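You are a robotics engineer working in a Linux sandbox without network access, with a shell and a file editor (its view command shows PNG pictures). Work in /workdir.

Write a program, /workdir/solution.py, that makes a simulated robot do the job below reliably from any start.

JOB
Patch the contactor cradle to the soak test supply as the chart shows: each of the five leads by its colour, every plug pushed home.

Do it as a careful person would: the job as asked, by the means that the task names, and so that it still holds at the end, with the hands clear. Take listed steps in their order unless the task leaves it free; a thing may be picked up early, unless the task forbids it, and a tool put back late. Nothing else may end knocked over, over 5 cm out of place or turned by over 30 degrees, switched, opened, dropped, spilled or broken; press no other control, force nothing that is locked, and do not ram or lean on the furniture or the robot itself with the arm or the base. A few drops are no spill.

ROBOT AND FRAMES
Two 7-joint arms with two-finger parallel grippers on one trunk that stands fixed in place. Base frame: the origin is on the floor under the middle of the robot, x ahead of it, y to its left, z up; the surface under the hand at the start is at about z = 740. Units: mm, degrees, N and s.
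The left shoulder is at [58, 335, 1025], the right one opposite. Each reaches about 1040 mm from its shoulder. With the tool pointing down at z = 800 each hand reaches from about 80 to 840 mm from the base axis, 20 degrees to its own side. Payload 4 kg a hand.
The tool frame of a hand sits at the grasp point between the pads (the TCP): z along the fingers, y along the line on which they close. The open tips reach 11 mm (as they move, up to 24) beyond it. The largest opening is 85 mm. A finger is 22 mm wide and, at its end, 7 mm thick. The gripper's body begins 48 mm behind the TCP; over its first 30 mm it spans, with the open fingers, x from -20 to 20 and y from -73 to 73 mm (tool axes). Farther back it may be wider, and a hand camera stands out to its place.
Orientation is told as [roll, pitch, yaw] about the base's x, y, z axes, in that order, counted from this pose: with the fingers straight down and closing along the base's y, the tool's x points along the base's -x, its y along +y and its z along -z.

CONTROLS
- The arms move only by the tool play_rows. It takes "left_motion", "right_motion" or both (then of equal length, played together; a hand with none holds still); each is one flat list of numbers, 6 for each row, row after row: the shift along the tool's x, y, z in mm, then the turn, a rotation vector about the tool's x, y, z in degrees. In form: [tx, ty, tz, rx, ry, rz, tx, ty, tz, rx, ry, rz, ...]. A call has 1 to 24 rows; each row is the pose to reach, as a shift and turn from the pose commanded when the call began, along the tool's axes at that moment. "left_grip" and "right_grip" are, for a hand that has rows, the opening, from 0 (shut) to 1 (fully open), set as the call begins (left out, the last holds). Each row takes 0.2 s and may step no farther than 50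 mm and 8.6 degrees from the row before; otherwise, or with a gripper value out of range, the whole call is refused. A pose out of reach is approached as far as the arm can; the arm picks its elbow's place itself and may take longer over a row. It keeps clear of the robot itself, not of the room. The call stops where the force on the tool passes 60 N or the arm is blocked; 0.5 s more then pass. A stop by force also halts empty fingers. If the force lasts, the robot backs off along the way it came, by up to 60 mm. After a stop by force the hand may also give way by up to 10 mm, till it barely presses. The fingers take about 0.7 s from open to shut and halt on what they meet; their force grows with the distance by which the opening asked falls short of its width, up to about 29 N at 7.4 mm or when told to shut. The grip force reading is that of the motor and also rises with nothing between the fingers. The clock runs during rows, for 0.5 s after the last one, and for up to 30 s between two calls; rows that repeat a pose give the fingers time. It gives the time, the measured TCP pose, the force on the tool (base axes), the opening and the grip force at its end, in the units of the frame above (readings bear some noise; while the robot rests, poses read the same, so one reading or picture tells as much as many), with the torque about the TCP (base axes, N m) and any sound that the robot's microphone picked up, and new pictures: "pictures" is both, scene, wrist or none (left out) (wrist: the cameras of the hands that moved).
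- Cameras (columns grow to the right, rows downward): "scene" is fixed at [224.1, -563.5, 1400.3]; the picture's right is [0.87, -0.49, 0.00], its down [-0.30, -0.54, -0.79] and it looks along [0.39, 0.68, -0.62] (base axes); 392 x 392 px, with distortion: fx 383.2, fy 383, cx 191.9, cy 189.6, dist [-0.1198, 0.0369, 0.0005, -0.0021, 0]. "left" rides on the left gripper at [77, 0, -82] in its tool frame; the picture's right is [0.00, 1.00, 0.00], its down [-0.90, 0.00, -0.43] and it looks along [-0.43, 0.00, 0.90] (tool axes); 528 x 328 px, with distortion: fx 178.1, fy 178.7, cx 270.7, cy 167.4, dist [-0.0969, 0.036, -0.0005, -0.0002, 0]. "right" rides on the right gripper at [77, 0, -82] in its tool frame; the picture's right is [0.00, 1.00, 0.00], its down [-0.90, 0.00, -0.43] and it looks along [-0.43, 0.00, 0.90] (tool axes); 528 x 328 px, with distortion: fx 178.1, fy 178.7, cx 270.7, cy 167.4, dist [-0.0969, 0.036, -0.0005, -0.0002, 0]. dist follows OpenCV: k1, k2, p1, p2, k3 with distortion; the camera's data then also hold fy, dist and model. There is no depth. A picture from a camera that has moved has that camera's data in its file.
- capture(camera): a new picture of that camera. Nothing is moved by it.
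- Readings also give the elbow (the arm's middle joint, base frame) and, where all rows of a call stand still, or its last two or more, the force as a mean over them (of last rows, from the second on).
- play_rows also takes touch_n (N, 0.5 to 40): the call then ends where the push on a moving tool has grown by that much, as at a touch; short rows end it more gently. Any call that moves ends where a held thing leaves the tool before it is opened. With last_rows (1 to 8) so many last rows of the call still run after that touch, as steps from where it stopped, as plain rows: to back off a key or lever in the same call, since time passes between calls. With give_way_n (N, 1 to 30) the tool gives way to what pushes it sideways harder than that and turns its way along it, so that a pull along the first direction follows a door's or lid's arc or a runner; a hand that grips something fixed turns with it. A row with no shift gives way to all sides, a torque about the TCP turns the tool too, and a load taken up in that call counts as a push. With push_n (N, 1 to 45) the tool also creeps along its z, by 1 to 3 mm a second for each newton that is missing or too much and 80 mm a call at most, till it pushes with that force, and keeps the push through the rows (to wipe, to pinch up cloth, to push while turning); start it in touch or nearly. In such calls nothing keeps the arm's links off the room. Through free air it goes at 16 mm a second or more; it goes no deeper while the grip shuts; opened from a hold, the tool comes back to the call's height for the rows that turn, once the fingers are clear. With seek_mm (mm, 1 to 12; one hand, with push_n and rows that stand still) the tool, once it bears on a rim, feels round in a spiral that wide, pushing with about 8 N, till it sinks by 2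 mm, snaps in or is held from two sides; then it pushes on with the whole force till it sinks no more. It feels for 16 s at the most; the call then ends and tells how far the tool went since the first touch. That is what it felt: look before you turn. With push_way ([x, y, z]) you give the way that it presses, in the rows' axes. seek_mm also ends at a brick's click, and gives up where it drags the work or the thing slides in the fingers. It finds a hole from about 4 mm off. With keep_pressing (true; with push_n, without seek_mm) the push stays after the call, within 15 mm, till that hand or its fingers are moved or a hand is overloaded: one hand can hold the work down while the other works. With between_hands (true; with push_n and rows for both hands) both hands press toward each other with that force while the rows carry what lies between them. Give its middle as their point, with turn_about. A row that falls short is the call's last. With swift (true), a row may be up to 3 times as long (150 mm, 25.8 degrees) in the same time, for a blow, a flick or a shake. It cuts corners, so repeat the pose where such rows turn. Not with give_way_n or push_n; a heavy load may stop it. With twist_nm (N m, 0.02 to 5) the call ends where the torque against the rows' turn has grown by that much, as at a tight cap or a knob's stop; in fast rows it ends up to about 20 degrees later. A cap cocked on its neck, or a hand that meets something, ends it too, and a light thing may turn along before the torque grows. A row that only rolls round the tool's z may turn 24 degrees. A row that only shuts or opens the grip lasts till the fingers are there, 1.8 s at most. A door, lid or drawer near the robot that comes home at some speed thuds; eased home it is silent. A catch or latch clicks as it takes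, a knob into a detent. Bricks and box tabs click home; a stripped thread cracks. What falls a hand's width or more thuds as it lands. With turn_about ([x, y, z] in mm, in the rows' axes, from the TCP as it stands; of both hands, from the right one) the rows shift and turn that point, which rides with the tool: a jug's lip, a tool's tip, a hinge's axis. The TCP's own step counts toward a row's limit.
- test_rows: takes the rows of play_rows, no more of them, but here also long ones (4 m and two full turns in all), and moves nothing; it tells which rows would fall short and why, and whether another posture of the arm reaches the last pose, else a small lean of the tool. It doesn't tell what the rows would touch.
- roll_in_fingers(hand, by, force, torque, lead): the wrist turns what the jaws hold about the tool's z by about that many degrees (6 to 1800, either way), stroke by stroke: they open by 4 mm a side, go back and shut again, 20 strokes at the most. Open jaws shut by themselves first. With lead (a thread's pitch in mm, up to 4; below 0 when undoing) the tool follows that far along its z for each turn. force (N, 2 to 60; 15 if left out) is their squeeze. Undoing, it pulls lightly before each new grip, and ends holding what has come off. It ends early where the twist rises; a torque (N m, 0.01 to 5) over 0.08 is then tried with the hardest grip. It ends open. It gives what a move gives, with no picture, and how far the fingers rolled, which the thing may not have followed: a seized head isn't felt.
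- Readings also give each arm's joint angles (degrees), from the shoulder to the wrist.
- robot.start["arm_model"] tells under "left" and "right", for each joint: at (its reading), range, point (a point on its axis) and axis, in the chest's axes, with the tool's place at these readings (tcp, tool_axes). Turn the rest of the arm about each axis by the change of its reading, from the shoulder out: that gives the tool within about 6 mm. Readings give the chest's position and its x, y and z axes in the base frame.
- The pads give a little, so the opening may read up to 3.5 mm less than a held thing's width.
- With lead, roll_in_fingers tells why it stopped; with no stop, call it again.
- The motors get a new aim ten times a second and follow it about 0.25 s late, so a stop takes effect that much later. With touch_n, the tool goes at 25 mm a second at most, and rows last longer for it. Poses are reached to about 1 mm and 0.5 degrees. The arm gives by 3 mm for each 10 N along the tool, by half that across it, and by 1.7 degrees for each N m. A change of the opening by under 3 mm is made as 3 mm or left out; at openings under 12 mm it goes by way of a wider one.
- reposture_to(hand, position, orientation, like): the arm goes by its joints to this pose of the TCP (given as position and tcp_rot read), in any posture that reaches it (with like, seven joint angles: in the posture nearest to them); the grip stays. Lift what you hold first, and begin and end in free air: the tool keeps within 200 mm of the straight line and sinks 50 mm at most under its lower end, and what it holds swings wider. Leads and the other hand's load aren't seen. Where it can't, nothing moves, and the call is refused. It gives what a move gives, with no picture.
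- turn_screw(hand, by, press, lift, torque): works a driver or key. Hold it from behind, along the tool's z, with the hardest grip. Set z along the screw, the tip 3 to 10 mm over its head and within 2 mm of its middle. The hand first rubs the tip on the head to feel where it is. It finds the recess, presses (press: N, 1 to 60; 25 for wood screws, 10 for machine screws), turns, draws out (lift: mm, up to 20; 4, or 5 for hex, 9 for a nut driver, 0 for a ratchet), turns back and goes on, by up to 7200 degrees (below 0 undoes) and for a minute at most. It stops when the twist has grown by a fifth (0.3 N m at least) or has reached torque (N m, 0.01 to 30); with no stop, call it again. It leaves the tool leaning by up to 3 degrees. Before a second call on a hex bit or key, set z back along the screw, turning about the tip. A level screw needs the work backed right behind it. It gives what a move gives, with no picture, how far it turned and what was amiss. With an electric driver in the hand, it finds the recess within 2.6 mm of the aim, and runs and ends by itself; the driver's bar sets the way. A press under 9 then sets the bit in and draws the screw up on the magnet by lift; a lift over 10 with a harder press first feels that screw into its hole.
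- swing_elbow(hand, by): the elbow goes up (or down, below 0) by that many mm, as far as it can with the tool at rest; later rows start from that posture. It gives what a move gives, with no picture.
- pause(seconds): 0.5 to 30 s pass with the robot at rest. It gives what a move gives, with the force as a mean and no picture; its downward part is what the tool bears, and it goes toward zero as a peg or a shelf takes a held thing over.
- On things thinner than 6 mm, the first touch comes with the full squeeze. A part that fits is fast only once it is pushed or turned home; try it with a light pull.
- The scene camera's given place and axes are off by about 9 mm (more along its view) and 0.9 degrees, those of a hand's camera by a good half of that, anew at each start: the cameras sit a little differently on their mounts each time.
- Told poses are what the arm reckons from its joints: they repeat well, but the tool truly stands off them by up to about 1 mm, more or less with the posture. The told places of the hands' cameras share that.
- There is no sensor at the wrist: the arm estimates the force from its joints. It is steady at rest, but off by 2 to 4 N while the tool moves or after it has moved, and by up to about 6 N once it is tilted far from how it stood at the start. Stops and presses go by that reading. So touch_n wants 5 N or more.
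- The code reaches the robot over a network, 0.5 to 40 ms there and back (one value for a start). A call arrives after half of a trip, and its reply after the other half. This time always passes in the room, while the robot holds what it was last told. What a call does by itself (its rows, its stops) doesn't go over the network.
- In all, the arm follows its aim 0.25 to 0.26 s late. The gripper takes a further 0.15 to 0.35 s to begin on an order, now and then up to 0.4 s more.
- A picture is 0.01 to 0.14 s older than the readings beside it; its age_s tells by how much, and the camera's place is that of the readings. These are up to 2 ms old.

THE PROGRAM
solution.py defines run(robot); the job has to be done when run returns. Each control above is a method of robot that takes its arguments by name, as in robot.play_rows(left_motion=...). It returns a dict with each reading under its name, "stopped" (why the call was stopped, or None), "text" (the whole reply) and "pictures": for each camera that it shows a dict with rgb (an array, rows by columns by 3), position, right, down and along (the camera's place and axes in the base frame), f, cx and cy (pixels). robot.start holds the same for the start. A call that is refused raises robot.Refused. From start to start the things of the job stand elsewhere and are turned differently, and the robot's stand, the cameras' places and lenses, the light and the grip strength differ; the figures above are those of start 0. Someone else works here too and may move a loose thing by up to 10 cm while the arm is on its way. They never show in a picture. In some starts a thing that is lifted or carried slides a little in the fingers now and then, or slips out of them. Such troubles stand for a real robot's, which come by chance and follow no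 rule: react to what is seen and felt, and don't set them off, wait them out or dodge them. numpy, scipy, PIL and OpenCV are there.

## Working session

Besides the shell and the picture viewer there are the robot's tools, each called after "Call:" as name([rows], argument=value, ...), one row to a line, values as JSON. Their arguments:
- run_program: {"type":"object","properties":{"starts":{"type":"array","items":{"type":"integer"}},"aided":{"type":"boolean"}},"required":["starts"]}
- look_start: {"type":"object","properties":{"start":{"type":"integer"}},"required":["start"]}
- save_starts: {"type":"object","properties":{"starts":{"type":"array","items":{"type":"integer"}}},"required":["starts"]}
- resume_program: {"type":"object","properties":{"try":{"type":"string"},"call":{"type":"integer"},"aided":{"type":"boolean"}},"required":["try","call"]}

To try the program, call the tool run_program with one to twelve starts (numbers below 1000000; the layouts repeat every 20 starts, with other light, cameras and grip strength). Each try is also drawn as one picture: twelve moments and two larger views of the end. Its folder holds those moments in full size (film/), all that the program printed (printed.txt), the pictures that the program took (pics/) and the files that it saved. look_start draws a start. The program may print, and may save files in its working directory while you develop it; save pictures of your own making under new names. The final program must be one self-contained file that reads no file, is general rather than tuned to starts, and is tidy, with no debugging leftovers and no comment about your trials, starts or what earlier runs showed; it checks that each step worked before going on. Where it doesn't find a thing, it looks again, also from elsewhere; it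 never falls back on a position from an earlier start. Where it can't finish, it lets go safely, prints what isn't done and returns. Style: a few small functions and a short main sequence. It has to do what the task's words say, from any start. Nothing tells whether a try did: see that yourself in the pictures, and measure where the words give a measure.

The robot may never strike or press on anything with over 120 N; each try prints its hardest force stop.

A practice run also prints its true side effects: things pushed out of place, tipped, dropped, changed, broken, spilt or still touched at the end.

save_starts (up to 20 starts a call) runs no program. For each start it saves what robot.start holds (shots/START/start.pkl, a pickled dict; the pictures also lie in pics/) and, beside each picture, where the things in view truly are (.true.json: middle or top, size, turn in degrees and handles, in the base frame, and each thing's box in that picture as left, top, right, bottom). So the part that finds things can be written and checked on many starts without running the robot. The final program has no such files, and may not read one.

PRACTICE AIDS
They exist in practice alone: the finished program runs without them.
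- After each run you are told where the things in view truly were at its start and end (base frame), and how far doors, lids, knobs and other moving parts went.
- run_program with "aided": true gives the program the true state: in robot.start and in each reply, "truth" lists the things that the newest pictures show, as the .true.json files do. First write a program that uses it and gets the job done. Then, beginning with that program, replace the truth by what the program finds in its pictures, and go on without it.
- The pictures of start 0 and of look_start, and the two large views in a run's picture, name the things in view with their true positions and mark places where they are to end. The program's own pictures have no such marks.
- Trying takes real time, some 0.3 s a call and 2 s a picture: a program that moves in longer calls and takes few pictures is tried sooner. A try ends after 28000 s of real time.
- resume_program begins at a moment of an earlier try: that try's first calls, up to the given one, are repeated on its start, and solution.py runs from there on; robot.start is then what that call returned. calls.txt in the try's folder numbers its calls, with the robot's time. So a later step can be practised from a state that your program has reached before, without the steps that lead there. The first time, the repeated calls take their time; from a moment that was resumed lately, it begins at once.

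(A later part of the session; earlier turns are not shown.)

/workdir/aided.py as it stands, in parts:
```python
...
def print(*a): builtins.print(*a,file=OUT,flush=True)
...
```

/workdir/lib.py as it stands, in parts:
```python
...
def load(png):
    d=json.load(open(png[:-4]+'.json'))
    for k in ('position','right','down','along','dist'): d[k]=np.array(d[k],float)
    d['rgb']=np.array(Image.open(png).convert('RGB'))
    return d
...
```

```bash
cd /workdir && cat aided.py && cat lib.py sheet.py up.py show.sh && ls runs && nproc && free -g
```

```text
import pickle
np.set_printoptions(precision=1, suppress=True, linewidth=200)
LOG=[]; TAG=['']
import builtins
OUT=open('log.txt','w')
def print(*a): builtins.print(*a,file=OUT,flush=True)
def DEBUG(h, p):
    r=h.reply
    print(f"  {h.name[0]} {r['clock']:.0f}s", np.array(p), '->', h.read('position'), h.read('tcp_rot'), 'F', h.read('force'), 'w', h.read('width'), h.read('gripper_force'), (r['stopped'] or '')[:70], [l for l in r['text'].split('\n') if l.startswith('heard')] or '')
def SHOT(h, reply):
    LOG.append(dict(tag=TAG[0], hand=h.name, pic=reply['pictures'][h.name], truth=reply.get('truth'), mount=h.mount, pose=h.pose, width=h.read('width'), boxes=h.boxes))
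def plugs(colour):
    out=[]
    for t in LOG[-1]['truth']:
        if t['name']==colour+' plug' and t['centre'][2]<768:
            yaw=t['yaw']+90; out.append((np.array(t['centre'])-4*heading(yaw),yaw,t))
    return out
def strain(h,p,yaw):
    w=np.r_[p[:2],p[2]+20]-310*tool_axes(yaw)[:,2]
    return np.linalg.norm(w-[58,335*h.side,1025])
def held(h,colour):
    P,R=h.pose
    for t in LOG[-1]['truth']:
        if t['name']==colour+' plug' and np.linalg.norm(t['centre']-P)<40:
            e=np.radians(t['tilt']-90); ax=heading(t['yaw']+90)*np.cos(e)+UP*np.sin(e)
            tip=R.T@(t['centre']+29*ax-P)
            print('   HELD',TAG[0],tool_axes(0)@tip,t['tilt'],h.read('width')); return tip,90-t['tilt']
    print('   HELD nothing')
def run(robot):
    hands=[Hand(robot,n) for n in ('left','right')]
    try:
        hands[0].park()
        TAG[0]='search'; boxes=search_boxes(hands[1]); print(boxes)
        TAG[0]='survey'; survey(hands[1],boxes); hands[1].park()
        hands[0].move([400,150,930],tool_axes(0)); survey(hands[0],boxes)
        h=hands[0]
        mid=np.mean(list(boxes.values()),axis=0)
        for colour,labels in CHART.items():
            todo=list(labels)
            for k in range(2):
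                TAG[0]='over'
                ps=[]
                h.move([mid[0]-120,h.side*max(h.side*mid[1],-130),950],tool_axes(0,5),85); h.look(); ps=plugs(colour)
                if not ps: print('NOT SEEN',colour); continue
                ps.sort(key=lambda c:-c[0][1])
                if len(ps)==2 and len(todo)==2:
                    ss=[socket_pose(h,l)[0] for l in todo]
                    cost=[np.linalg.norm(ps[i][0]-ss[i])+(1000 if (ss[i][1]-ps[1-i][0][1])*(1-2*i)<20 else 0) for i in (0,1)]
                    i=int(np.argmin(cost)); p,yaw,t=ps[i]; label=todo[i]
                else: p,yaw,t=ps[0]; label=todo[0]
                todo.remove(label)
                s,syaw=socket_pose(h,label)
                cost=lambda g:max(strain(g,p,yaw),strain(g,s-20*heading(syaw),syaw))
                g=min(hands,key=lambda g:cost(g)-(25 if g is h else 0))
                print('JOB',colour,label,t['centre'],yaw,t['tilt'],g.name,int(cost(g)))
                if g is not h: h.park(); h=g; h.move([400,150*h.side,930],tool_axes(0))
                s,syaw=socket_pose(h,label)
                u=heading(yaw)
                TAG[0]='hover'
                h.move(np.r_[p[:2]-7*u[:2],880],tool_axes(yaw),22); h.look()
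                h.move(np.r_[p[:2]-7*u[:2],830]); h.look()
                c=plugs(colour)
                if c: p,yaw,t=min(c,key=lambda c:np.linalg.norm(c[0]-p)); u=heading(yaw)
                h.move(np.r_[p[:2]-7*u[:2],790],tool_axes(yaw))
                h.move(np.r_[p[:2]-7*u[:2],767.5],step=6,touch_n=8)
                TAG[0]='down'; h.look()
                h.move(opening=0)
                P,R=h.pose
                tip=R.T@(np.r_[(P+40*u)[:2],746.5]-P)
                if abs(h.read('width')-13)>1.5: print('BADGRIP',colour,label,h.read('width'))
                TAG[0]='shut'; h.look()
                h.move(h.aim[0]+3*UP-35*u,step=15)
                h.move(h.aim[0]+60*UP,step=20)
                TAG[0]='lifted'; h.look(); held(h,colour)
                R=tool_axes(syaw); n=heading(syaw)
                at=lambda gap: s-gap*n-R@tip
                h.move(at(45)+35*UP,R,step=25,touch_n=None) if 0 else h.move(at(45)+35*UP,R,step=25)
                h.move(at(20)); TAG[0]='aim'; h.look()
                q=held(h,colour)
                if q is None: h.move(h.aim[0]+80*UP-30*n); continue
                if np.abs(q[0]-tip).max()>2 or abs(q[1])>3:
                    tip=q[0]; R=tool_axes(syaw,np.clip(TILT+q[1],3,30)); h.move(at(20),R); h.look(); held(h,colour)
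                h.move(at(4))
                ok=h.move(at(-6),step=2,touch_n=9)
                snapped=False
                for i in range(14):
                    h.move(h.aim[0]+4*n,step=2)
                    if 'snap' in h.reply['text']: snapped=True; break
                    if -h.read('force')@n>36: break
                print('RESULT',colour,label,ok,snapped,'depth',(h.pose[0]+h.pose[1]@tip-s))
                h.move(*h.pose)
                h.move(opening=21)
                h.move(h.aim[0]+70*UP-15*n); TAG[0]='after'; h.look(); print('   HELD END',[t['centre']-s for t in LOG[-1]['truth'] if t['name']==colour+' plug' and np.linalg.norm(t['centre']-s)<40],h.read('force'))
                h.move(h.aim[0]+50*UP-30*n)
        TAG[0]='end'
        h.move([mid[0]-120,h.side*max(h.side*mid[1],-130),950],tool_axes(0,5),85); h.look()
        h.park()
    finally:
        pickle.dump(LOG,open('log.pkl','wb'))
import json, numpy as np, cv2
from PIL import Image
def load(png):
    d=json.load(open(png[:-4]+'.json'))
    for k in ('position','right','down','along','dist'): d[k]=np.array(d[k],float)
    d['rgb']=np.array(Image.open(png).convert('RGB'))
    return d
def K(p): return np.array([[p['f'],0,p['cx']],[0,p['fy'],p['cy']],[0,0,1.]])
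def ray(p,uv):
    n=cv2.undistortPointsIter(np.array(uv,float).reshape(-1,1,2),K(p),p['dist'],None,None,(3,40,1e-8)).reshape(-1,2)
    return n[:,:1]*p['right']+n[:,1:]*p['down']+p['along']
def hit(p,uv,axis,val):
    r=ray(p,uv); t=(val-p['position'][axis])/r[:,axis]
    return p['position']+r*t[:,None]
def proj(p,X):
    X=np.asarray(X,float); d=X-p['position']
    z=d@p['along']; x=d@p['right']/z; y=d@p['down']/z
    k1,k2,p1,p2,k3=p['dist']; r=x*x+y*y; s=1+k1*r+k2*r*r+k3*r**3
    return np.stack([p['f']*(x*s+2*p1*x*y+p2*(r+2*x*x))+p['cx'],p['fy']*(y*s+p1*(r+2*y*y)+2*p2*x*y)+p['cy']],-1)
import sys,pickle,cv2,numpy as np
from PIL import Image
# sheet.py run scale cols selector...   selector: tag or index or a-b
L=pickle.load(open(sys.argv[1]+'/log.pkl','rb')); s=float(sys.argv[2]); cols=int(sys.argv[3])
idx=[]
for a in sys.argv[4:]:
    if a[0].isdigit():
        r=[int(x) for x in a.split('-')]; idx+=range(r[0],min(r[-1]+1,len(L)))
    else: idx+=[i for i,e in enumerate(L) if e['tag']==a]
ims=[]
for i in idx:
    im=cv2.resize(L[i]['pic']['rgb'],None,fx=s,fy=s,interpolation=cv2.INTER_CUBIC)[::-1,::-1].copy()
    im=im[int(45*s):].copy()
    cv2.putText(im,f"{i} {L[i]['tag']}",(4,16),0,0.55,(0,255,0),2); ims.append(im)
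while len(ims)%cols: ims.append(ims[0]*0)
Image.fromarray(np.vstack([np.hstack(ims[i:i+cols]) for i in range(0,len(ims),cols)])).save('v/a.png')
import sys
from PIL import Image
# up.py out scale files...
out=sys.argv[1]; s=float(sys.argv[2]); cols=int(sys.argv[3])
ims=[Image.open(f).convert('RGB') for f in sys.argv[4:]]
ims=[i.resize((int(i.width*s),int(i.height*s)),Image.LANCZOS) for i in ims]
w=max(i.width for i in ims);h=max(i.height for i in ims)
rows=(len(ims)+cols-1)//cols
W=Image.new('RGB',(w*cols,h*rows))
for k,i in enumerate(ims): W.paste(i,((k%cols)*w,(k//cols)*h))
W.save(out)
grep -hE "^(JOB|RESULT|SURVEY|BAD|NOT|   HELD|\{)" $1/log.txt | sed "s/'size': \[13.0, 13.0, 58.0\], //; s/'foot_top_z[^}]*//; s/'name': //; s/'centre': //; s/\.0\b//g" | cut -c1-230
002_start0
003_start0
004_start0
005_start0
006_start0
007_start0
008_start0
008_start13
008_start16
008_start5
2
               total        used        free      shared  buff/cache   available
Mem:               3           0           3           0           0           3
Swap:              0           0           0
```

```bash
cd /workdir && python3 sheet.py runs/008_start0 1.5 2 over && ls runs/008_start0 && python3 -c "
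import pickle
L=pickle.load(open('runs/008_start0/log.pkl','rb'))
print([ (i,e['tag'],e['hand'][0]) for i,e in enumerate(L)])
print(L[13]['truth'])
print({k:v for k,v in L[13]['pic'].items() if k!='rgb'})
"; python3 -c "import numba" ; python3 -c "import skimage"; python3 -c "import cv2,scipy,numpy;print(cv2.__version__,scipy.__version__,numpy.__version__)"
```

```text
calls.txt
film
film.png
log.pkl
log.txt
pics
printed.txt
solution.py
[(0, 'search', 'r'), (1, 'survey', 'r'), (2, 'survey', 'r'), (3, 'survey', 'r'), (4, 'survey', 'r'), (5, 'survey', 'r'), (6, 'survey', 'r'), (7, 'survey', 'l'), (8, 'survey', 'l'), (9, 'survey', 'l'), (10, 'survey', 'l'), (11, 'survey', 'l'), (12, 'survey', 'l'), (13, 'over', 'l'), (14, 'hover', 'r'), (15, 'hover', 'r'), (16, 'down', 'r'), (17, 'shut', 'r'), (18, 'lifted', 'r'), (19, 'aim', 'r'), (20, 'after', 'r'), (21, 'over', 'r'), (22, 'hover', 'l'), (23, 'hover', 'l'), (24, 'down', 'l'), (25, 'shut', 'l'), (26, 'lifted', 'l'), (27, 'aim', 'l'), (28, 'after', 'l'), (29, 'over', 'l'), (30, 'hover', 'l'), (31, 'hover', 'l'), (32, 'down', 'l'), (33, 'shut', 'l'), (34, 'lifted', 'l'), (35, 'aim', 'l'), (36, 'after', 'l'), (37, 'over', 'l'), (38, 'hover', 'l'), (39, 'hover', 'l'), (40, 'down', 'l'), (41, 'shut', 'l'), (42, 'lifted', 'l'), (43, 'aim', 'l'), (44, 'after', 'l'), (45, 'over', 'l'), (46, 'hover', 'r'), (47, 'hover', 'r'), (48, 'down', 'r'), (49, 'shut', 'r'), (50, 'lifted', 'r'), (51, 'aim', 'r'), (52, 'after', 'r'), (53, 'over', 'r'), (54, 'hover', 'l'), (55, 'hover', 'l'), (56, 'down', 'l'), (57, 'shut', 'l'), (58, 'lifted', 'l'), (59, 'aim', 'l'), (60, 'after', 'l'), (61, 'over', 'l'), (62, 'hover', 'l'), (63, 'hover', 'l'), (64, 'down', 'l'), (65, 'shut', 'l'), (66, 'lifted', 'l'), (67, 'aim', 'l'), (68, 'after', 'l'), (69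, 'over', 'l'), (70, 'hover', 'r'), (71, 'hover', 'r'), (72, 'down', 'r'), (73, 'shut', 'r'), (74, 'lifted', 'r'), (75, 'aim', 'r'), (76, 'after', 'r'), (77, 'over', 'r'), (78, 'hover', 'l'), (79, 'hover', 'l'), (80, 'down', 'l'), (81, 'shut', 'l'), (82, 'lifted', 'l'), (83, 'aim', 'l'), (84, 'over', 'l'), (85, 'hover', 'l'), (86, 'hover', 'l'), (87, 'down', 'l'), (88, 'shut', 'l'), (89, 'lifted', 'l'), (90, 'aim', 'l'), (91, 'after', 'l'), (92, 'end', 'l')]
[{'name': 'brown lead', 'centre': [340.0, -3.0, 743.0], 'corners': [[255.0, -16.0, 742.0], [282.0, -53.0, 742.0], [443.0, 10.0, 746.0], [426.0, 55.0, 746.0]], 'top_z': 746.0}, {'name': 'brown plug', 'centre': [451.0, 64.0, 746.0], 'size': [13.0, 13.0, 58.0], 'yaw': -69.0, 'tilt': 90, 'foot_top_z': [740.0, 753.0]}, {'name': 'brown plug', 'centre': [468.0, 19.0, 746.0], 'size': [13.0, 13.0, 58.0], 'yaw': -69.0, 'tilt': 90, 'foot_top_z': [740.0, 753.0]}, {'name': 'black lead', 'centre': [325.0, -160.0, 744.0], 'corners': [[241.0, -148.0, 742.0], [257.0, -191.0, 742.0], [428.0, -176.0, 746.0], [424.0, -129.0, 747.0]], 'top_z': 747.0}, {'name': 'black plug', 'centre': [451.0, -127.0, 747.0], 'size': [13.0, 13.0, 58.0], 'yaw': -86.0, 'tilt': 89, 'foot_top_z': [740.0, 754.0]}, {'name': 'black plug', 'centre': [455.0, -174.0, 746.0], 'size': [13.0, 13.0, 58.0], 'yaw': -86.0, 'tilt': 90, 'foot_top_z': [740.0, 753.0]}, {'name': 'grey lead', 'centre': [481.0, 217.0, 744.0], 'corners': [[404.0, 187.0, 746.0], [430.0, 153.0, 743.0], [577.0, 258.0, 747.0], [549.0, 297.0, 746.0]], 'top_z': 747.0}, {'name': 'grey plug', 'centre': [570.0, 313.0, 746.0], 'size': [13.0, 13.0, 58.0], 'yaw': -54.0, 'tilt': 90, 'foot_top_z': [740.0, 753.0]}, {'name': 'grey plug', 'centre': [599.0, 274.0, 746.0], 'size': [13.0, 13.0, 58.0], 'yaw': -54.0, 'tilt':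 90, 'foot_top_z': [740.0, 753.0]}, {'name': 'red lead', 'centre': [414.0, 162.0, 743.0], 'corners': [[330.0, 173.0, 742.0], [334.0, 138.0, 742.0], [517.0, 145.0, 746.0], [513.0, 193.0, 747.0]], 'top_z': 747.0}, {'name': 'red plug', 'centre': [540.0, 195.0, 747.0], 'size': [13.0, 13.0, 58.0], 'yaw': -85.0, 'tilt': 90, 'foot_top_z': [740.0, 753.0]}, {'name': 'red plug', 'centre': [544.0, 148.0, 746.0], 'size': [13.0, 13.0, 58.0], 'yaw': -85.0, 'tilt': 90, 'foot_top_z': [740.0, 753.0]}, {'name': 'blue lead', 'centre': [395.0, -96.0, 743.0], 'corners': [[309.0, -93.0, 742.0], [319.0, -128.0, 742.0], [490.0, -102.0, 746.0], [498.0, -51.0, 746.0]], 'top_z': 746.0}, {'name': 'blue plug', 'centre': [524.0, -45.0, 746.0], 'size': [13.0, 13.0, 58.0], 'yaw': -77.0, 'tilt': 90, 'foot_top_z': [740.0, 753.0]}, {'name': 'blue plug', 'centre': [517.0, -95.0, 746.0], 'size': [13.0, 13.0, 58.0], 'yaw': -76.0, 'tilt': 90, 'foot_top_z': [740.0, 753.0]}, {'name': 'cleaning caddy', 'centre': [425.0, -370.0, 759.0], 'size': [200.0, 262.0, 38.0], 'yaw': -90.0, 'tilt': 0, 'foot_top_z': [740.0, 778.0]}]
{'position': array([ 385.6,   34.6, 1024. ]), 'right': array([ 0.004 ,  1.    , -0.0045]), 'down': array([ 0.8613, -0.0012,  0.5082]), 'along': array([ 0.5082, -0.006 , -0.8613]), 'f': 178.1, 'cx': 270.7, 'cy': 167.4, 'fy': 178.7, 'dist': array([-0.0969,  0.036 , -0.0005, -0.0002,  0.    ]), 'model': 'radial', 'age_s': 0.044}
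4.12.0 1.16.1 2.3.5Traceback (most recent call last):
  File "<string>", line 1, in <module>
    import numba
ModuleNotFoundError: No module named 'numba'
Traceback (most recent call last):
  File "<string>", line 1, in <module>
    import skimage
ModuleNotFoundError: No module named 'skimage'
```

View /workdir/start0/pics/000_scene.png

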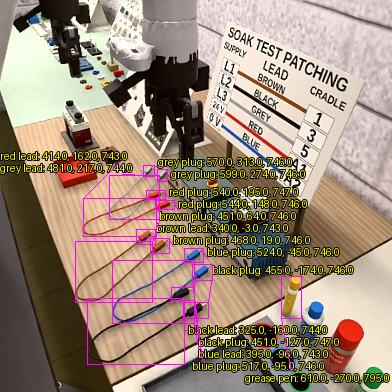

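View /workdir/v/a.png

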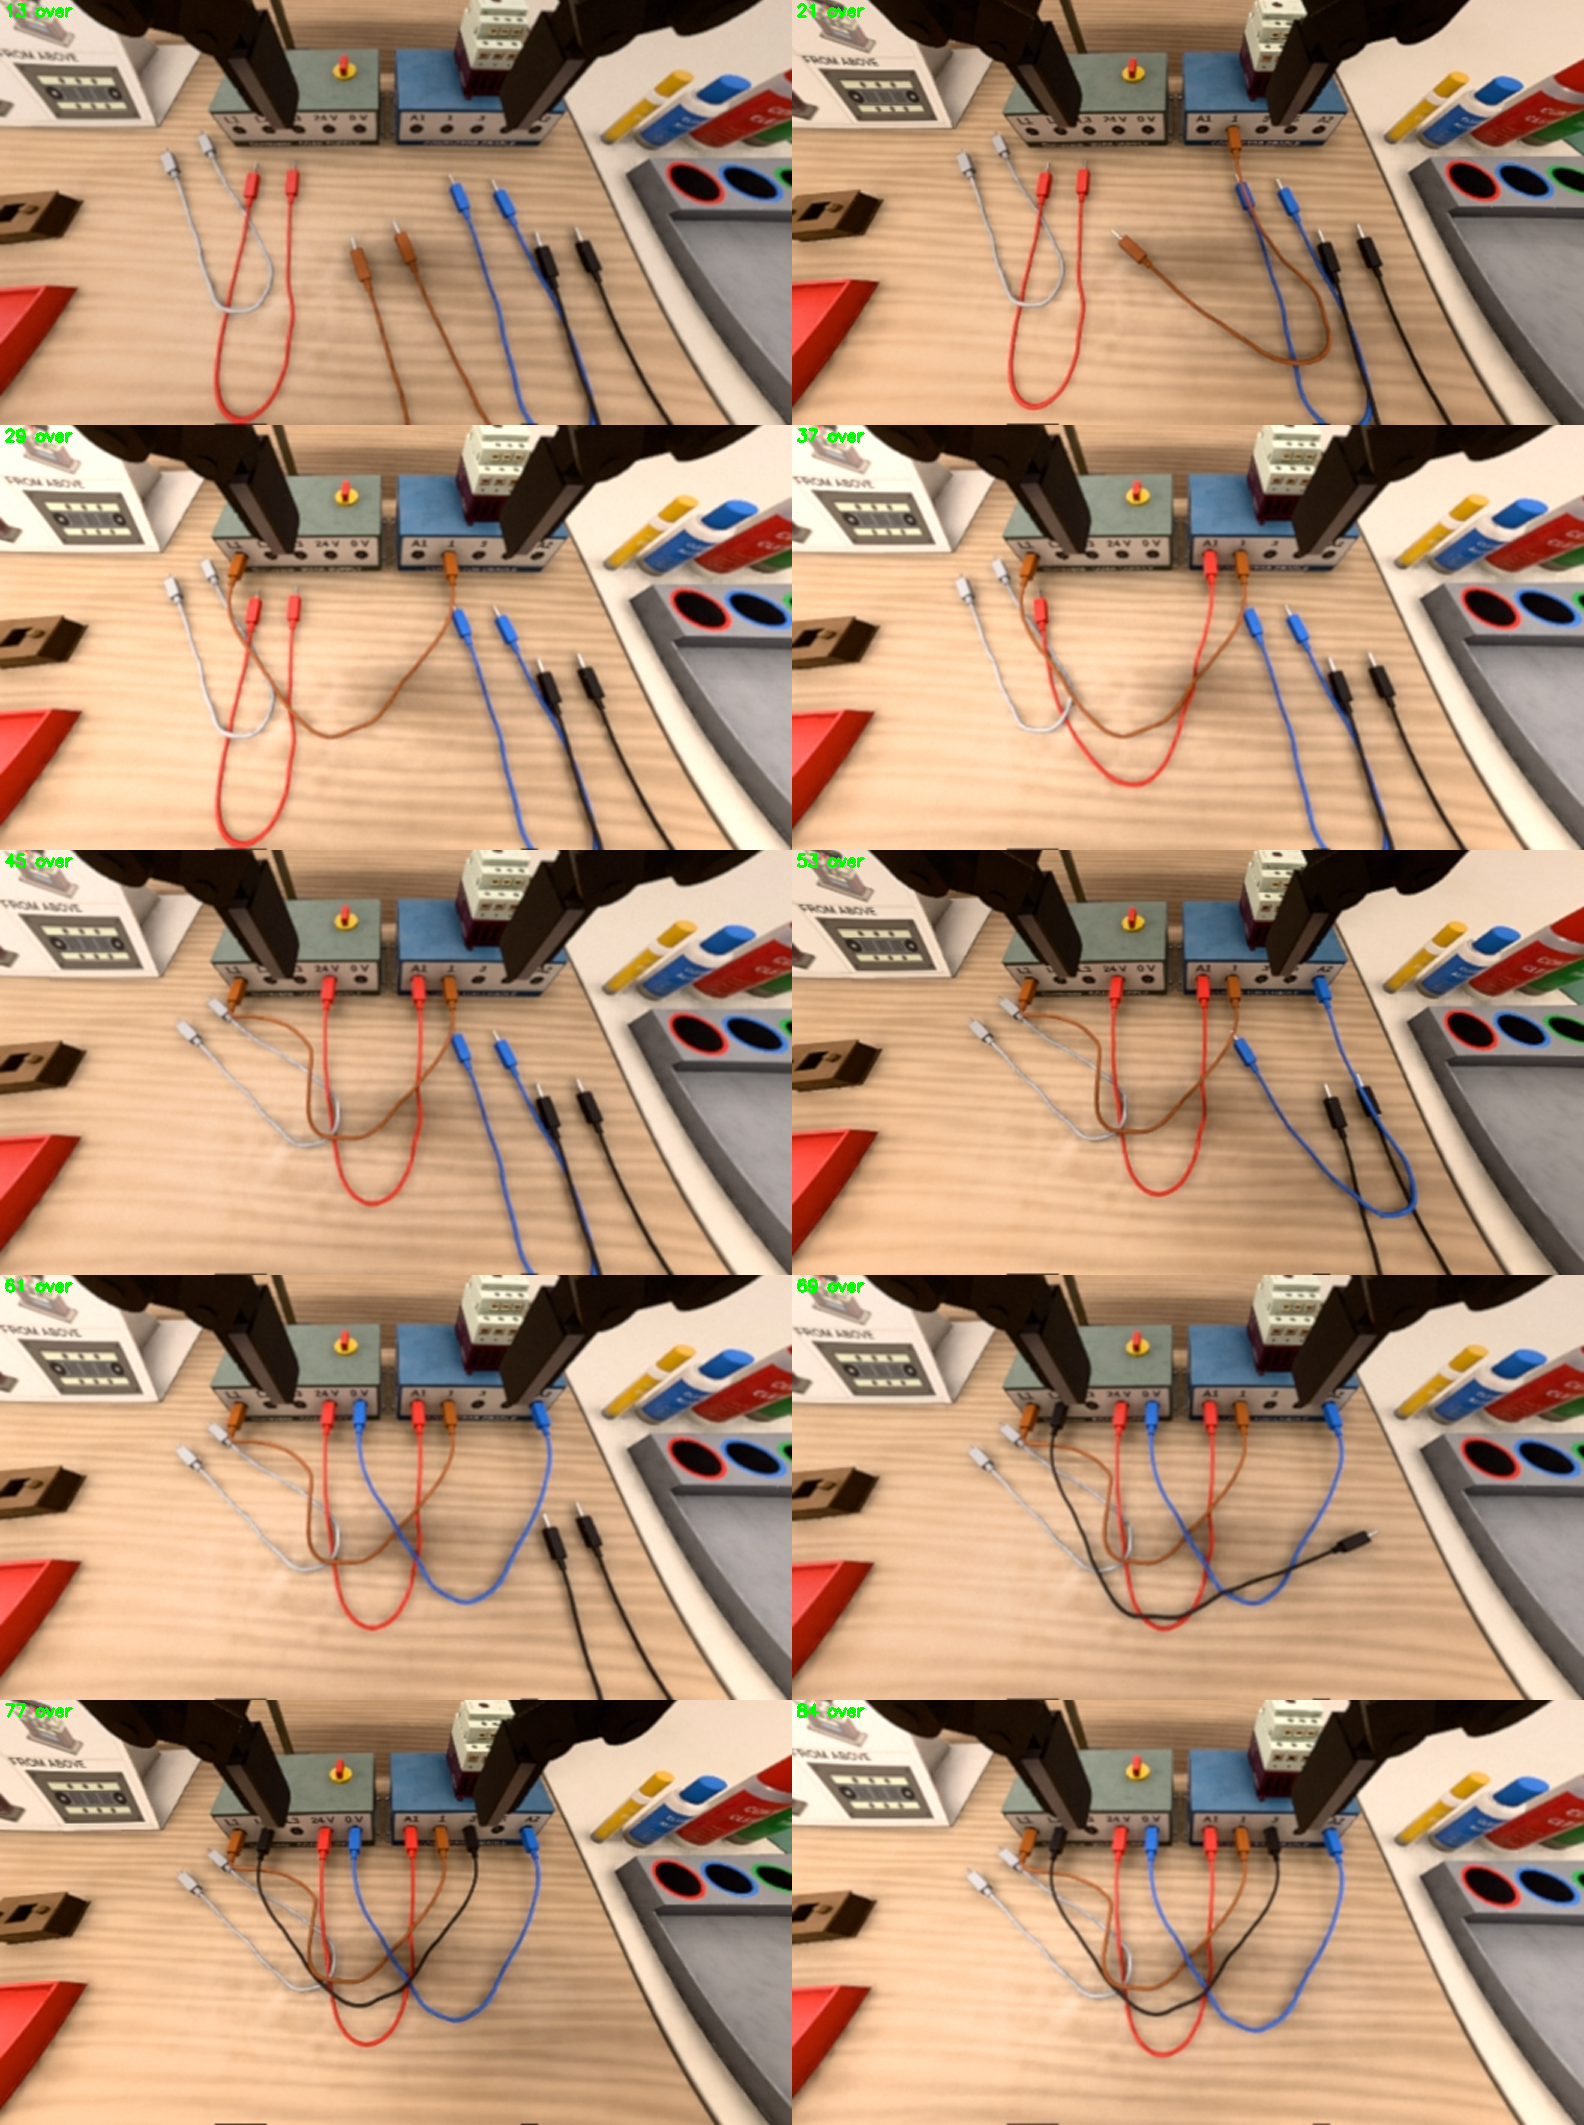

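```bash
cd /workdir && python3 sheet.py runs/008_start0 1.5 2 62-68 78-83 91 && bash show.sh runs/008_start0
```

```text
{'cradle': array([591.3, -68.8, 778. ,   0.5]), 'supply': array([589. , 137.6, 778. ,   0.6])}
SURVEY right [-0.4  1.2 -2.  -0.1 -0.1  0.3] {'cradle': array([594. , -69.5, 778.1,  -0.1]), 'supply': array([594.1, 140.5, 778. ,   0. ])} [7, 6, 6, 6, 6, 6] 0.06948544187209522
SURVEY left [ 8.1  4.1  7.   0.1 -0.1  0.1] {'cradle': array([594.7, -68. , 778.1,  -0.1]), 'supply': array([594.7, 142.5, 778.1,   0. ])} [7, 7, 6, 6, 7, 6] 0.13115568835751237
JOB brown 1 [468, 19, 746] 21 90 right 549
   HELD lifted [ 39.8   0.6 -21.3] 90 12.7
   HELD aim [ 40.2  -0.2 -21.2] 90 12.7
RESULT brown 1 True True depth [16.2 -0.   0. ]
   HELD END [array([-12. ,  -0.5,  -0.1])] [ 0.8 -0.3 -1. ]
JOB brown L1 [462, 83, 746] 49 90 left 474
   HELD lifted [ 40.2   0.4 -20.8] 90 12.7
   HELD aim [ 40.9  -0.8 -21.3] 90 13.3
RESULT brown L1 True True depth [14.3 -1.1 -0.4]
   HELD END [array([-13.7,  -2.5,  -0.1])] [0.9 0.2 1. ]
JOB red A1 [544, 148, 746] 5 90 left 565
   HELD lifted [ 39.8  -0.9 -21.1] 90 13.3
   HELD aim [ 38.7  -1.4 -21.4] 90 13.3
RESULT red A1 True True depth [16.8 -0.5 -0.2]
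   HELD END [array([-12.8,  -2. ,  -0.1])] [-0.2 -0.4  0.4]
JOB red 24 V [539, 202, 747] 18 89 left 512
   HELD lifted [ 40.4  -1.7 -22.7] 90 13.3
   HELD aim [ 39.9  -0.7 -22.3] 90 13.3
RESULT red 24 V True True depth [15.7 -1.  -0.1]
   HELD END [array([-12.7,  -2.5,  -0.1])] [-1.3  2.8 -2.9]
JOB blue A2 [517, -95, 746] 15 90 right 498
   HELD lifted [ 40.7   0.4 -21.3] 90 12.7
   HELD aim [ 40.4  -0.2 -21.6] 90 12.7
RESULT blue A2 True True depth [15.8 -0.3 -0.3]
   HELD END [array([-12.9,  -0.5,  -0.1])] [1.1 0.5 0.9]
JOB blue 0 V [515, -44, 746] 23 90 left 567
   HELD lifted [ 39.8  -0.5 -21.7] 90 12.7
   HELD aim [ 40.4  -1.1 -21.2] 90 13.3
RESULT blue 0 V True True depth [15.8 -1.1 -0.4]
   HELD END [array([-12.7,  -2.5,  -0.1])] [-0.8 -0.3  0.7]
JOB black L2 [444, -133, 746] 4 90 left 571
   HELD lifted [ 40.4  -0.3 -23.4] 90 12.7
   HELD aim [ 41.9  -0.8 -23.3] 90 13.3
RESULT black L2 True True depth [15.  -1.4 -0.1]
   HELD END [array([-12.7,  -2.5,  -0.1])] [-0.1 -1.3 -0.6]
JOB black 3 [444, -143, 747] -71 90 right 530
   HELD lifted [ 40.6   0.4 -22.1] 90 13.3
   HELD aim [ 40.1  -0.  -21.4] 90 12.7
RESULT black 3 True True depth [16.3 -0.3 -0.4]
   HELD END [array([-12. ,  -0.5,  -0.1])] [ 1.3 -0.1  0.2]
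JOB grey 5 [577, 252, 746] 52 90 left 635
BADGRIP grey 5 0
   HELD nothing
   HELD nothing
JOB grey L3 [544, 281, 746] 51 90 left 497
   HELD lifted [ 39.   -0.8 -20.7] 90 12.7
   HELD aim [ 39.5  -0.5 -20.7] 90 12.7
RESULT grey L3 True True depth [16.3 -1.4 -0.5]
   HELD END [array([-13.7,  -2.5,  -0.1])] [0.  0.  0.3]
```

View /workdir/v/a.png

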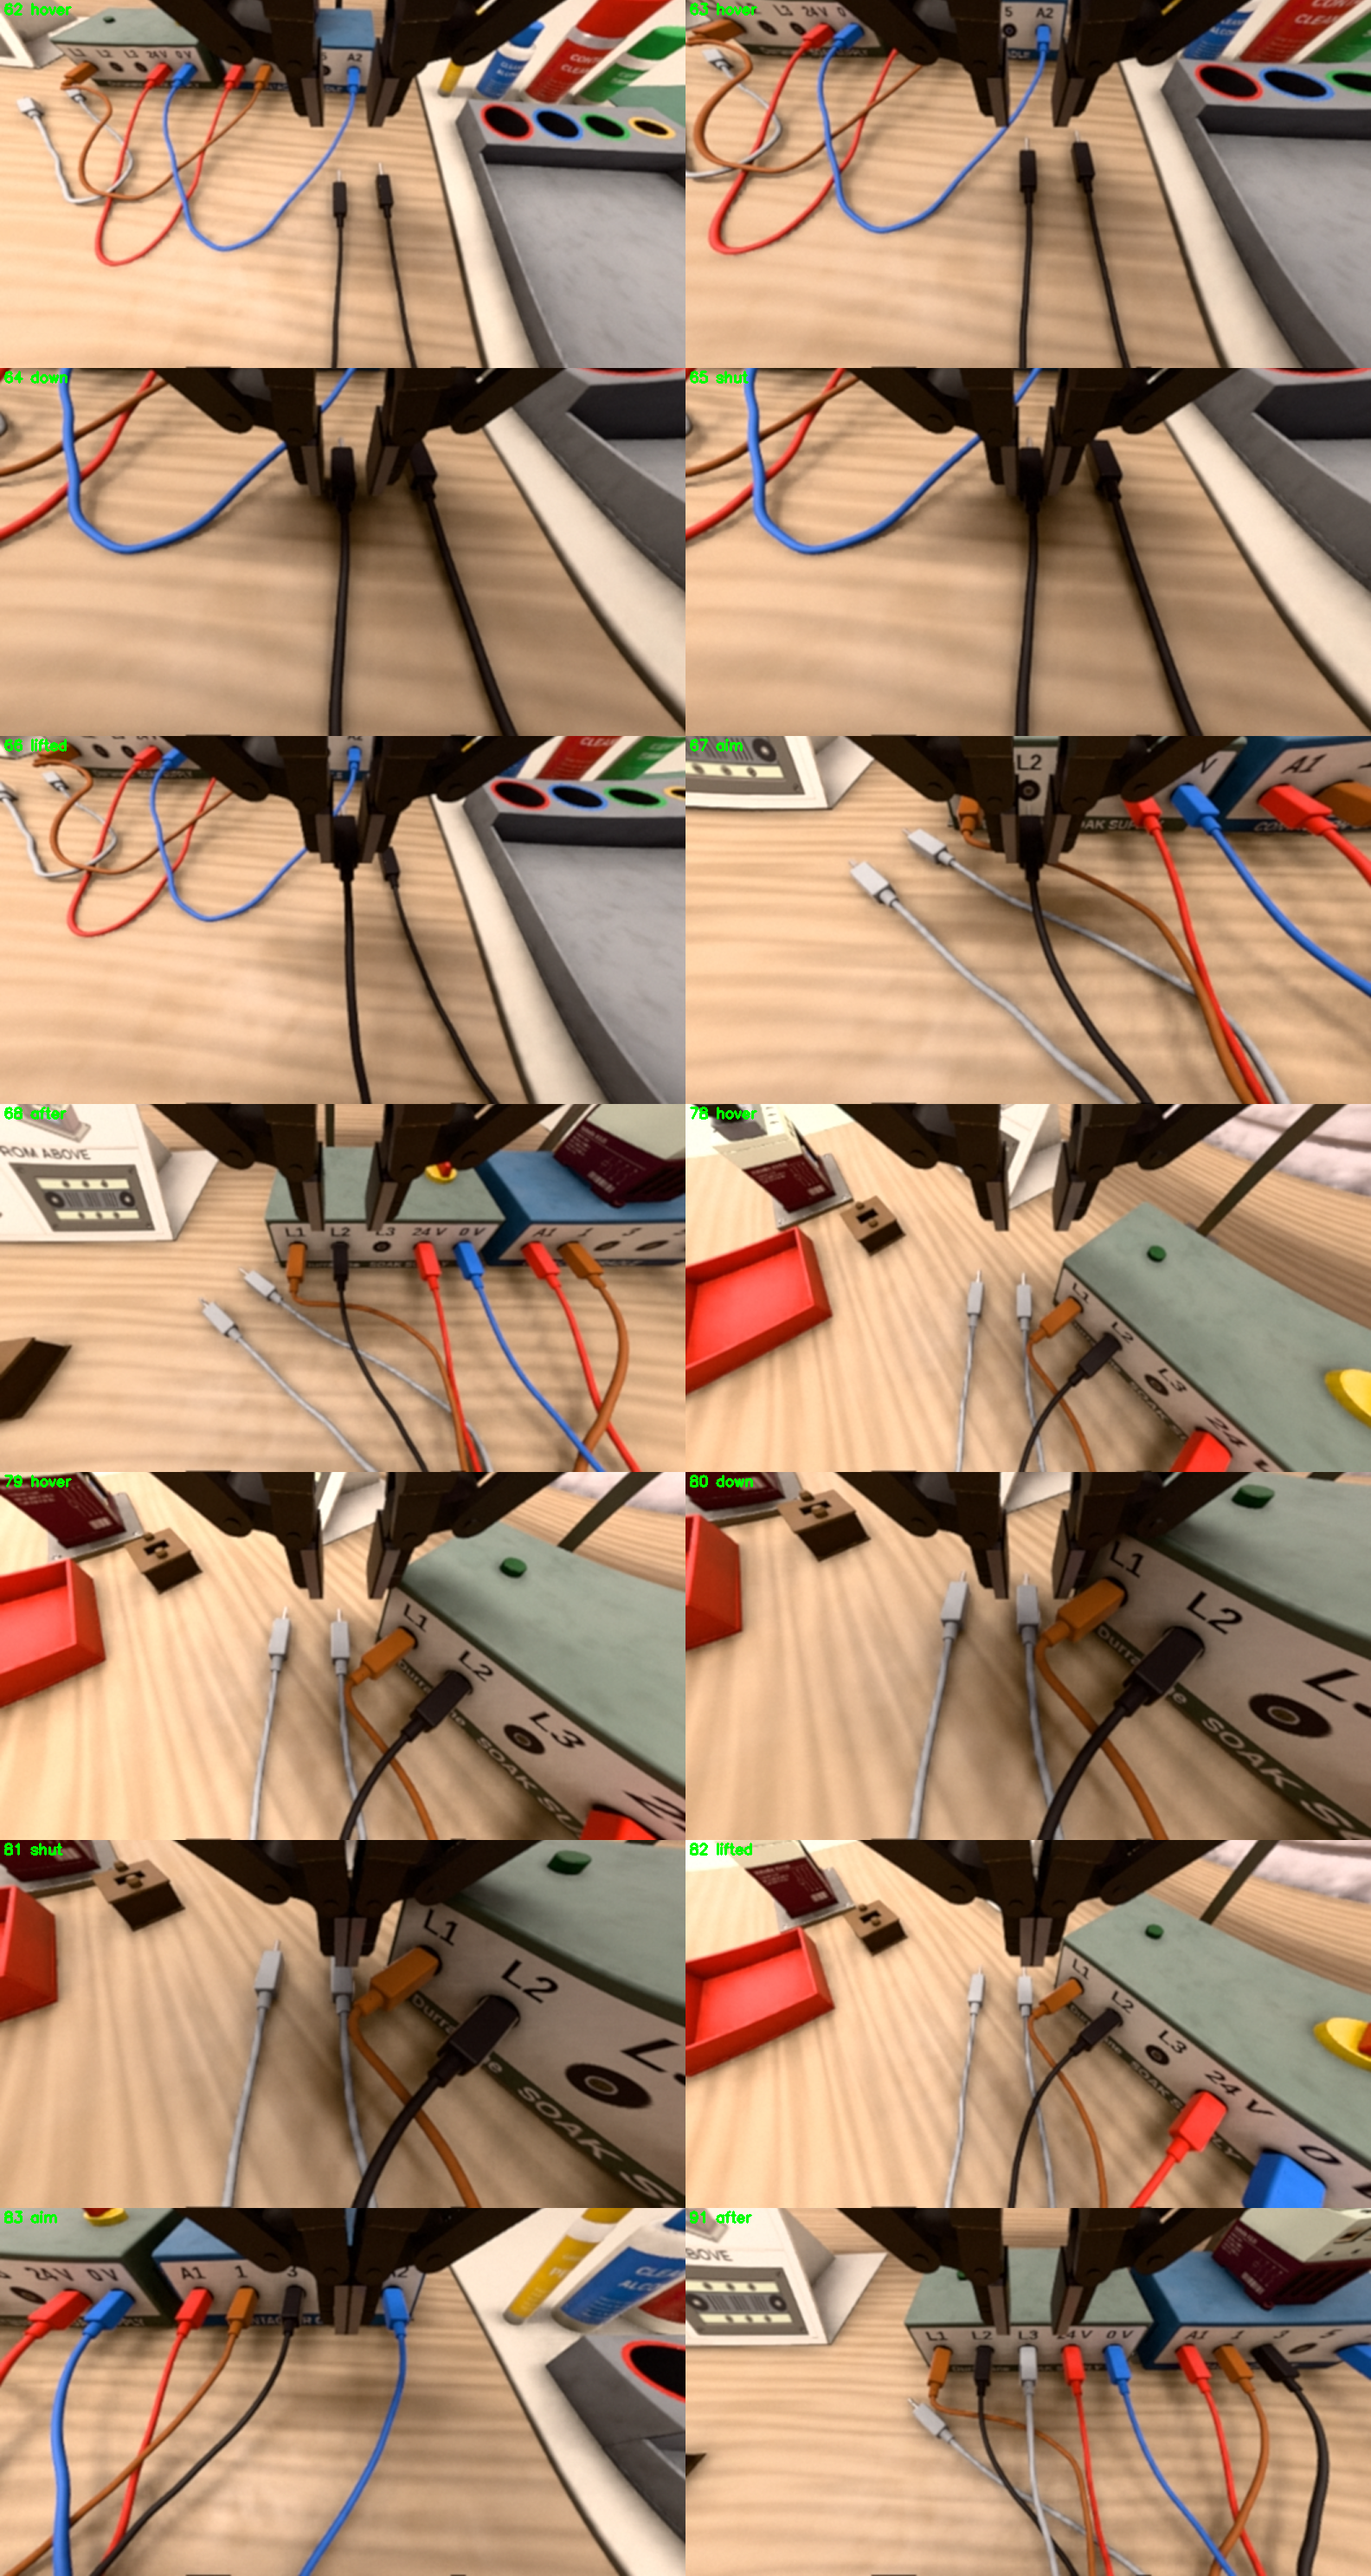

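```bash
cd /workdir && grep -n -B9 -A3 "RESULT brown 1" runs/008_start13/log.txt | cut -c1-170; for r in 5 13 16; do echo; echo == $r; bash show.sh runs/008_start$r | grep -vE "^\{|HELD END" | awk '{printf "%s | ", $0} /RESULT/{print ""}' | sed 's/   HELD//g; s/RESULT [a-z]* //; s/  */ /g' | cut -c1-260; done
```

```text
35-  r 61s [560.6 -82.3 834.4] -> [561.  -82.3 834.8] [  0.  -12.1  -0.2] F [-0.2  1.4 -1. ] w 13.2 36.3  
36-  r 62s [585.6 -82.3 799.4] -> [586.  -82.  799.1] [  0.1 -12.2  -0.2] F [ 2.4  0.6 -0.1] w 13.2 36.2  
37-   HELD aim [ 39.9  -0.4 -21.2] 90 13.2
38-  r 62s [601.6 -82.4 799.4] -> [602.  -81.9 799.5] [  0.1 -12.1  -0.3] F [0.5 0.1 0.5] w 13.2 36.0  
39-  r 64s [611.6 -82.4 799.4] -> [610.2 -83.3 799.3] [ -0.2 -11.9  -0.4] F [-3.7 -1.1  1.7] w 13.2 36.0  
40-  r 65s [615.6 -82.4 799.4] -> [613.8 -83.3 799.5] [ -0.2 -12.   -0.3] F [-3.7 -1.2  1.6] w 13.2 35.7  
41-  r 66s [619.6 -82.4 799.4] -> [615.7 -83.5 799.7] [ -0.2 -11.8  -0.4] F [-7.9 -3.   1.8] w 13.2 35.9  
42-  r 67s [623.6 -82.4 799.4] -> [616.7 -83.2 799.6] [ -0.3 -11.5  -0.3] F [-13.2  -3.7   3.8] w 13.2 35.9  
43-  r 68s [627.6 -82.4 799.4] -> [621.3 -83.6 799.8] [ -0.3 -11.5  -0.2] F [-12.   -2.2   2.4] w 13.2 35.5  ['heard: snap']
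44:RESULT brown 1 True True depth [15.5 -1.5  0.1]
45-  r 68s [621.3 -83.6 799.8] -> [621.3 -83.6 799.8] [ -0.4 -11.6  -0.2] F [-0.7  1.7 -2.3] w 13.2 36.0  
46-  r 70s [621.3 -83.6 799.8] -> [621.4 -83.6 799.8] [ -0.4 -11.6  -0.2] F [ 0.   2.  -2.1] w 20.7 0.0  
47-  r 71s [606.3 -83.6 869.8] -> [605.9 -83.9 870.6] [ -0.3 -11.6  -0.2] F [ 0.5 -0.5 -3.8] w 20.7 0.1  

== 5
SURVEY right [ 5.2 -1.9 1.8 -0.9 -0.2 -0.4] {'cradle': array([ 645.2, -217.6, 778.1, 0.3]), 'supply': array([644.1, -7.4, 778. , 0.3])} [6, 7, 7, 6, 6, 7] 0.12531876401849873 | SURVEY left [-3.2 -4.2 -0.1 -0.6 0.3 0. ] {'cradle': array([ 646.1, -219.7, 778.1, 
JOB red A1 [599, -39, 746] -4 90 right 562 | lifted [ 40.7 -0.4 -20.5] 92 12.8 | aim [ 40.6 -0.5 -20. ] 92 12.8 | A1 False False depth [ 1.1 0.5 -4.1] | 
JOB red 24 V [613, 6, 746] 16 90 right 587 | lifted [ 39.6 -0.9 -21.3] 90 13.2 | aim [ 40.1 -0.9 -21.1] 90 12.8 | 24 V True True depth [15.2 -1.9 0. ] | 
JOB blue A2 [565, -231, 746] 22 90 right 510 | lifted [ 40.1 -0.8 -22. ] 90 13.2 | aim [ 39.2 -0.9 -21.1] 90 12.8 | A2 True True depth [15.1 -1.7 -0.2] | 
JOB blue 0 V [555, -178, 746] 34 90 right 568 | lifted [ 39.3 -0.9 -20.9] 90 12.8 | aim [ 40.8 -0.8 -20.8] 90 12.8 | 0 V False False depth [ 1. 6.9 -8.7] | 
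JOB black L2 [510, -302, 746] -1 90 right 623 | lifted [ 39.4 -0.9 -20.6] 92 12.8 | aim [ 40.7 -0.5 -20.4] 92 12.8 | L2 True True depth [16.3 -1.9 -1. ] | 
JOB black 3 [485, -286, 747] -74 88 right 521 | BADGRIP black 3 0 | nothing | nothing | JOB grey 5 [582, 93, 746] -20 90 right 645 | BADGRIP grey 5 0 | nothing | nothing | JOB grey L3 [598, 138, 746] -20 90 left 612 | lifted [ 40.6 -0.1 -23.4] 90 12.8 | aim [ 

== 13
SURVEY right [ 1.3 -0.4 -0.3 0.3 -0.2 -0.1] {'cradle': array([ 645.6, -118.4, 778. , -0. ]), 'supply': array([645.6, 91.4, 778. , -0. ])} [6, 7, 7, 7, 6, 6] 0.09981070358664368 | SURVEY left [ 2.1 0.1 1.3 -0.2 0.2 0. ] {'cradle': array([ 645.3, -118.3, 778. , 
JOB brown L1 [592, 10, 746] -36 90 left 558 | lifted [ 39.2 -0.5 -20.8] 90 12.9 | aim [ 39.6 -0.3 -21.6] 90 12.9 | L1 True True depth [15.9 -1.6 -0.4] | 
JOB red A1 [568, 148, 746] 6 90 left 635 | BADGRIP red A1 2.4 | nothing | nothing | JOB red 24 V [499, 173, 749] 204 81 left 580 | BADGRIP red 24 V 0 | nothing | nothing | JOB blue A2 [576, -137, 746] -8 90 right 528 | lifted [ 40.8 0.5 -18.8] 98 13.2 | aim [ 
JOB blue 0 V [584, -86, 746] 16 90 right 620 | lifted [ 40.7 0.4 -20.1] 90 12.9 | aim [ 39.9 0.3 -19.8] 90 12.9 | 0 V False False depth [13.9 -1.2 -2.2] | 
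JOB black L2 [512, -202, 746] 31 90 right 687 | lifted [ 39.1 1. -19.5] 90 13.2 | aim [ 38.7 -0.1 -19.3] 90 12.9 | L2 False False depth [ 2.5 4.5 -5.3] | 
JOB black 3 [615, 129, 748] 28 83 right 659 | lifted [ 40. 0.9 -23.7] 83 12.9 | aim [ 39.4 -0.1 -24.1] 83 12.9 | aim [ 39.6 0.6 -23.9] 90 12.9 | 3 True True depth [15.5 -1.5 -0.7] | 
JOB grey 5 [553, 162, 747] 6 92 right 651 | lifted [ 39.6 0.6 -19.8] 92 12.9 | aim [ 39.9 0.3 -19.5] 92 12.9 | 5 False True depth [15.4 -1.3 -1.1] | 
JOB grey L3 [503, 152, 746] 63 90 left 564 | BADGRIP grey L3 0 | nothing | nothing | 

== 16
SURVEY right [ 1.9 -1.1 -3.1 -0.6 -0.2 -0.6] {'supply': array([596.5, 191.1, 778.1, -0.1]), 'cradle': array([596.1, -18.9, 778.1, -0.2])} [6, 7, 7, 7, 8, 6] 0.12071921953286123 | SURVEY left [-5.7 5.3 1. -0.3 -0.3 -0.3] {'supply': array([595. , 190.7, 777.9, -
JOB brown L1 [538, 112, 746] 4 90 left 472 | lifted [ 39.1 0.5 -21.2] 90 12.9 | aim [ 39.4 -0.1 -21.5] 90 12.9 | L1 True True depth [16.3 -0.9 -0.1] | 
JOB red A1 [504, 165, 746] -15 90 left 538 | lifted [ 39.6 -0.2 -20.8] 90 12.9 | aim [ 40. -0. -21.5] 90 12.9 | A1 True True depth [15.7 -0.9 -0.2] | 
JOB red 24 V [552, 215, 746] -1 90 left 492 | lifted [ 38.5 0.5 -21.9] 90 13.1 | aim [ 39. 0. -21.3] 90 12.9 | 24 V True True depth [16. -1. -0.2] | 
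JOB blue A2 [541, -37, 746] 30 90 right 519 | lifted [ 40. 1.5 -21.3] 90 12.9 | aim [ 38.9 1.2 -21.2] 90 12.9 | A2 False False depth [-0. 0.5 -0.5] | 
JOB blue 0 V [522, 6, 746] 28 90 left 543 | lifted [ 38.8 -0.3 -21.6] 90 12.9 | aim [ 39.5 0. -21.5] 90 12.9 | 0 V True True depth [17.1 -0.8 -0.2] | 
JOB black L2 [510, -89, 747] -32 88 left 554 | lifted [ 40. 0.6 -21.3] 89 12.9 | aim [ 40.3 0.4 -21.5] 89 12.9 | L2 True True depth [14.8 -0.8 -0.2] | 
JOB black 3 [491, -95, 746] -65 90 left 579 | lifted [ 40.9 -0.1 -21.3] 90 12.9 | aim [ 41.2 -0.1 -21.4] 90 13.1 | 3 True True depth [14.5 -0.7 -0.5] | 
JOB grey 5 [541, 251, 746] 49 90 left 602 | lifted [ 30.7 1.7 -47.6] 64 13.1 | nothing | JOB grey L3 [525, 313, 746] 50 90 left 481 | lifted [ 38.8 0.2 -21.5] 90 12.9 | aim [ 39.1 0.3 -20.7] 90 12.9 | L3 True True depth [17.2 -0.8 -0. ] | 
```

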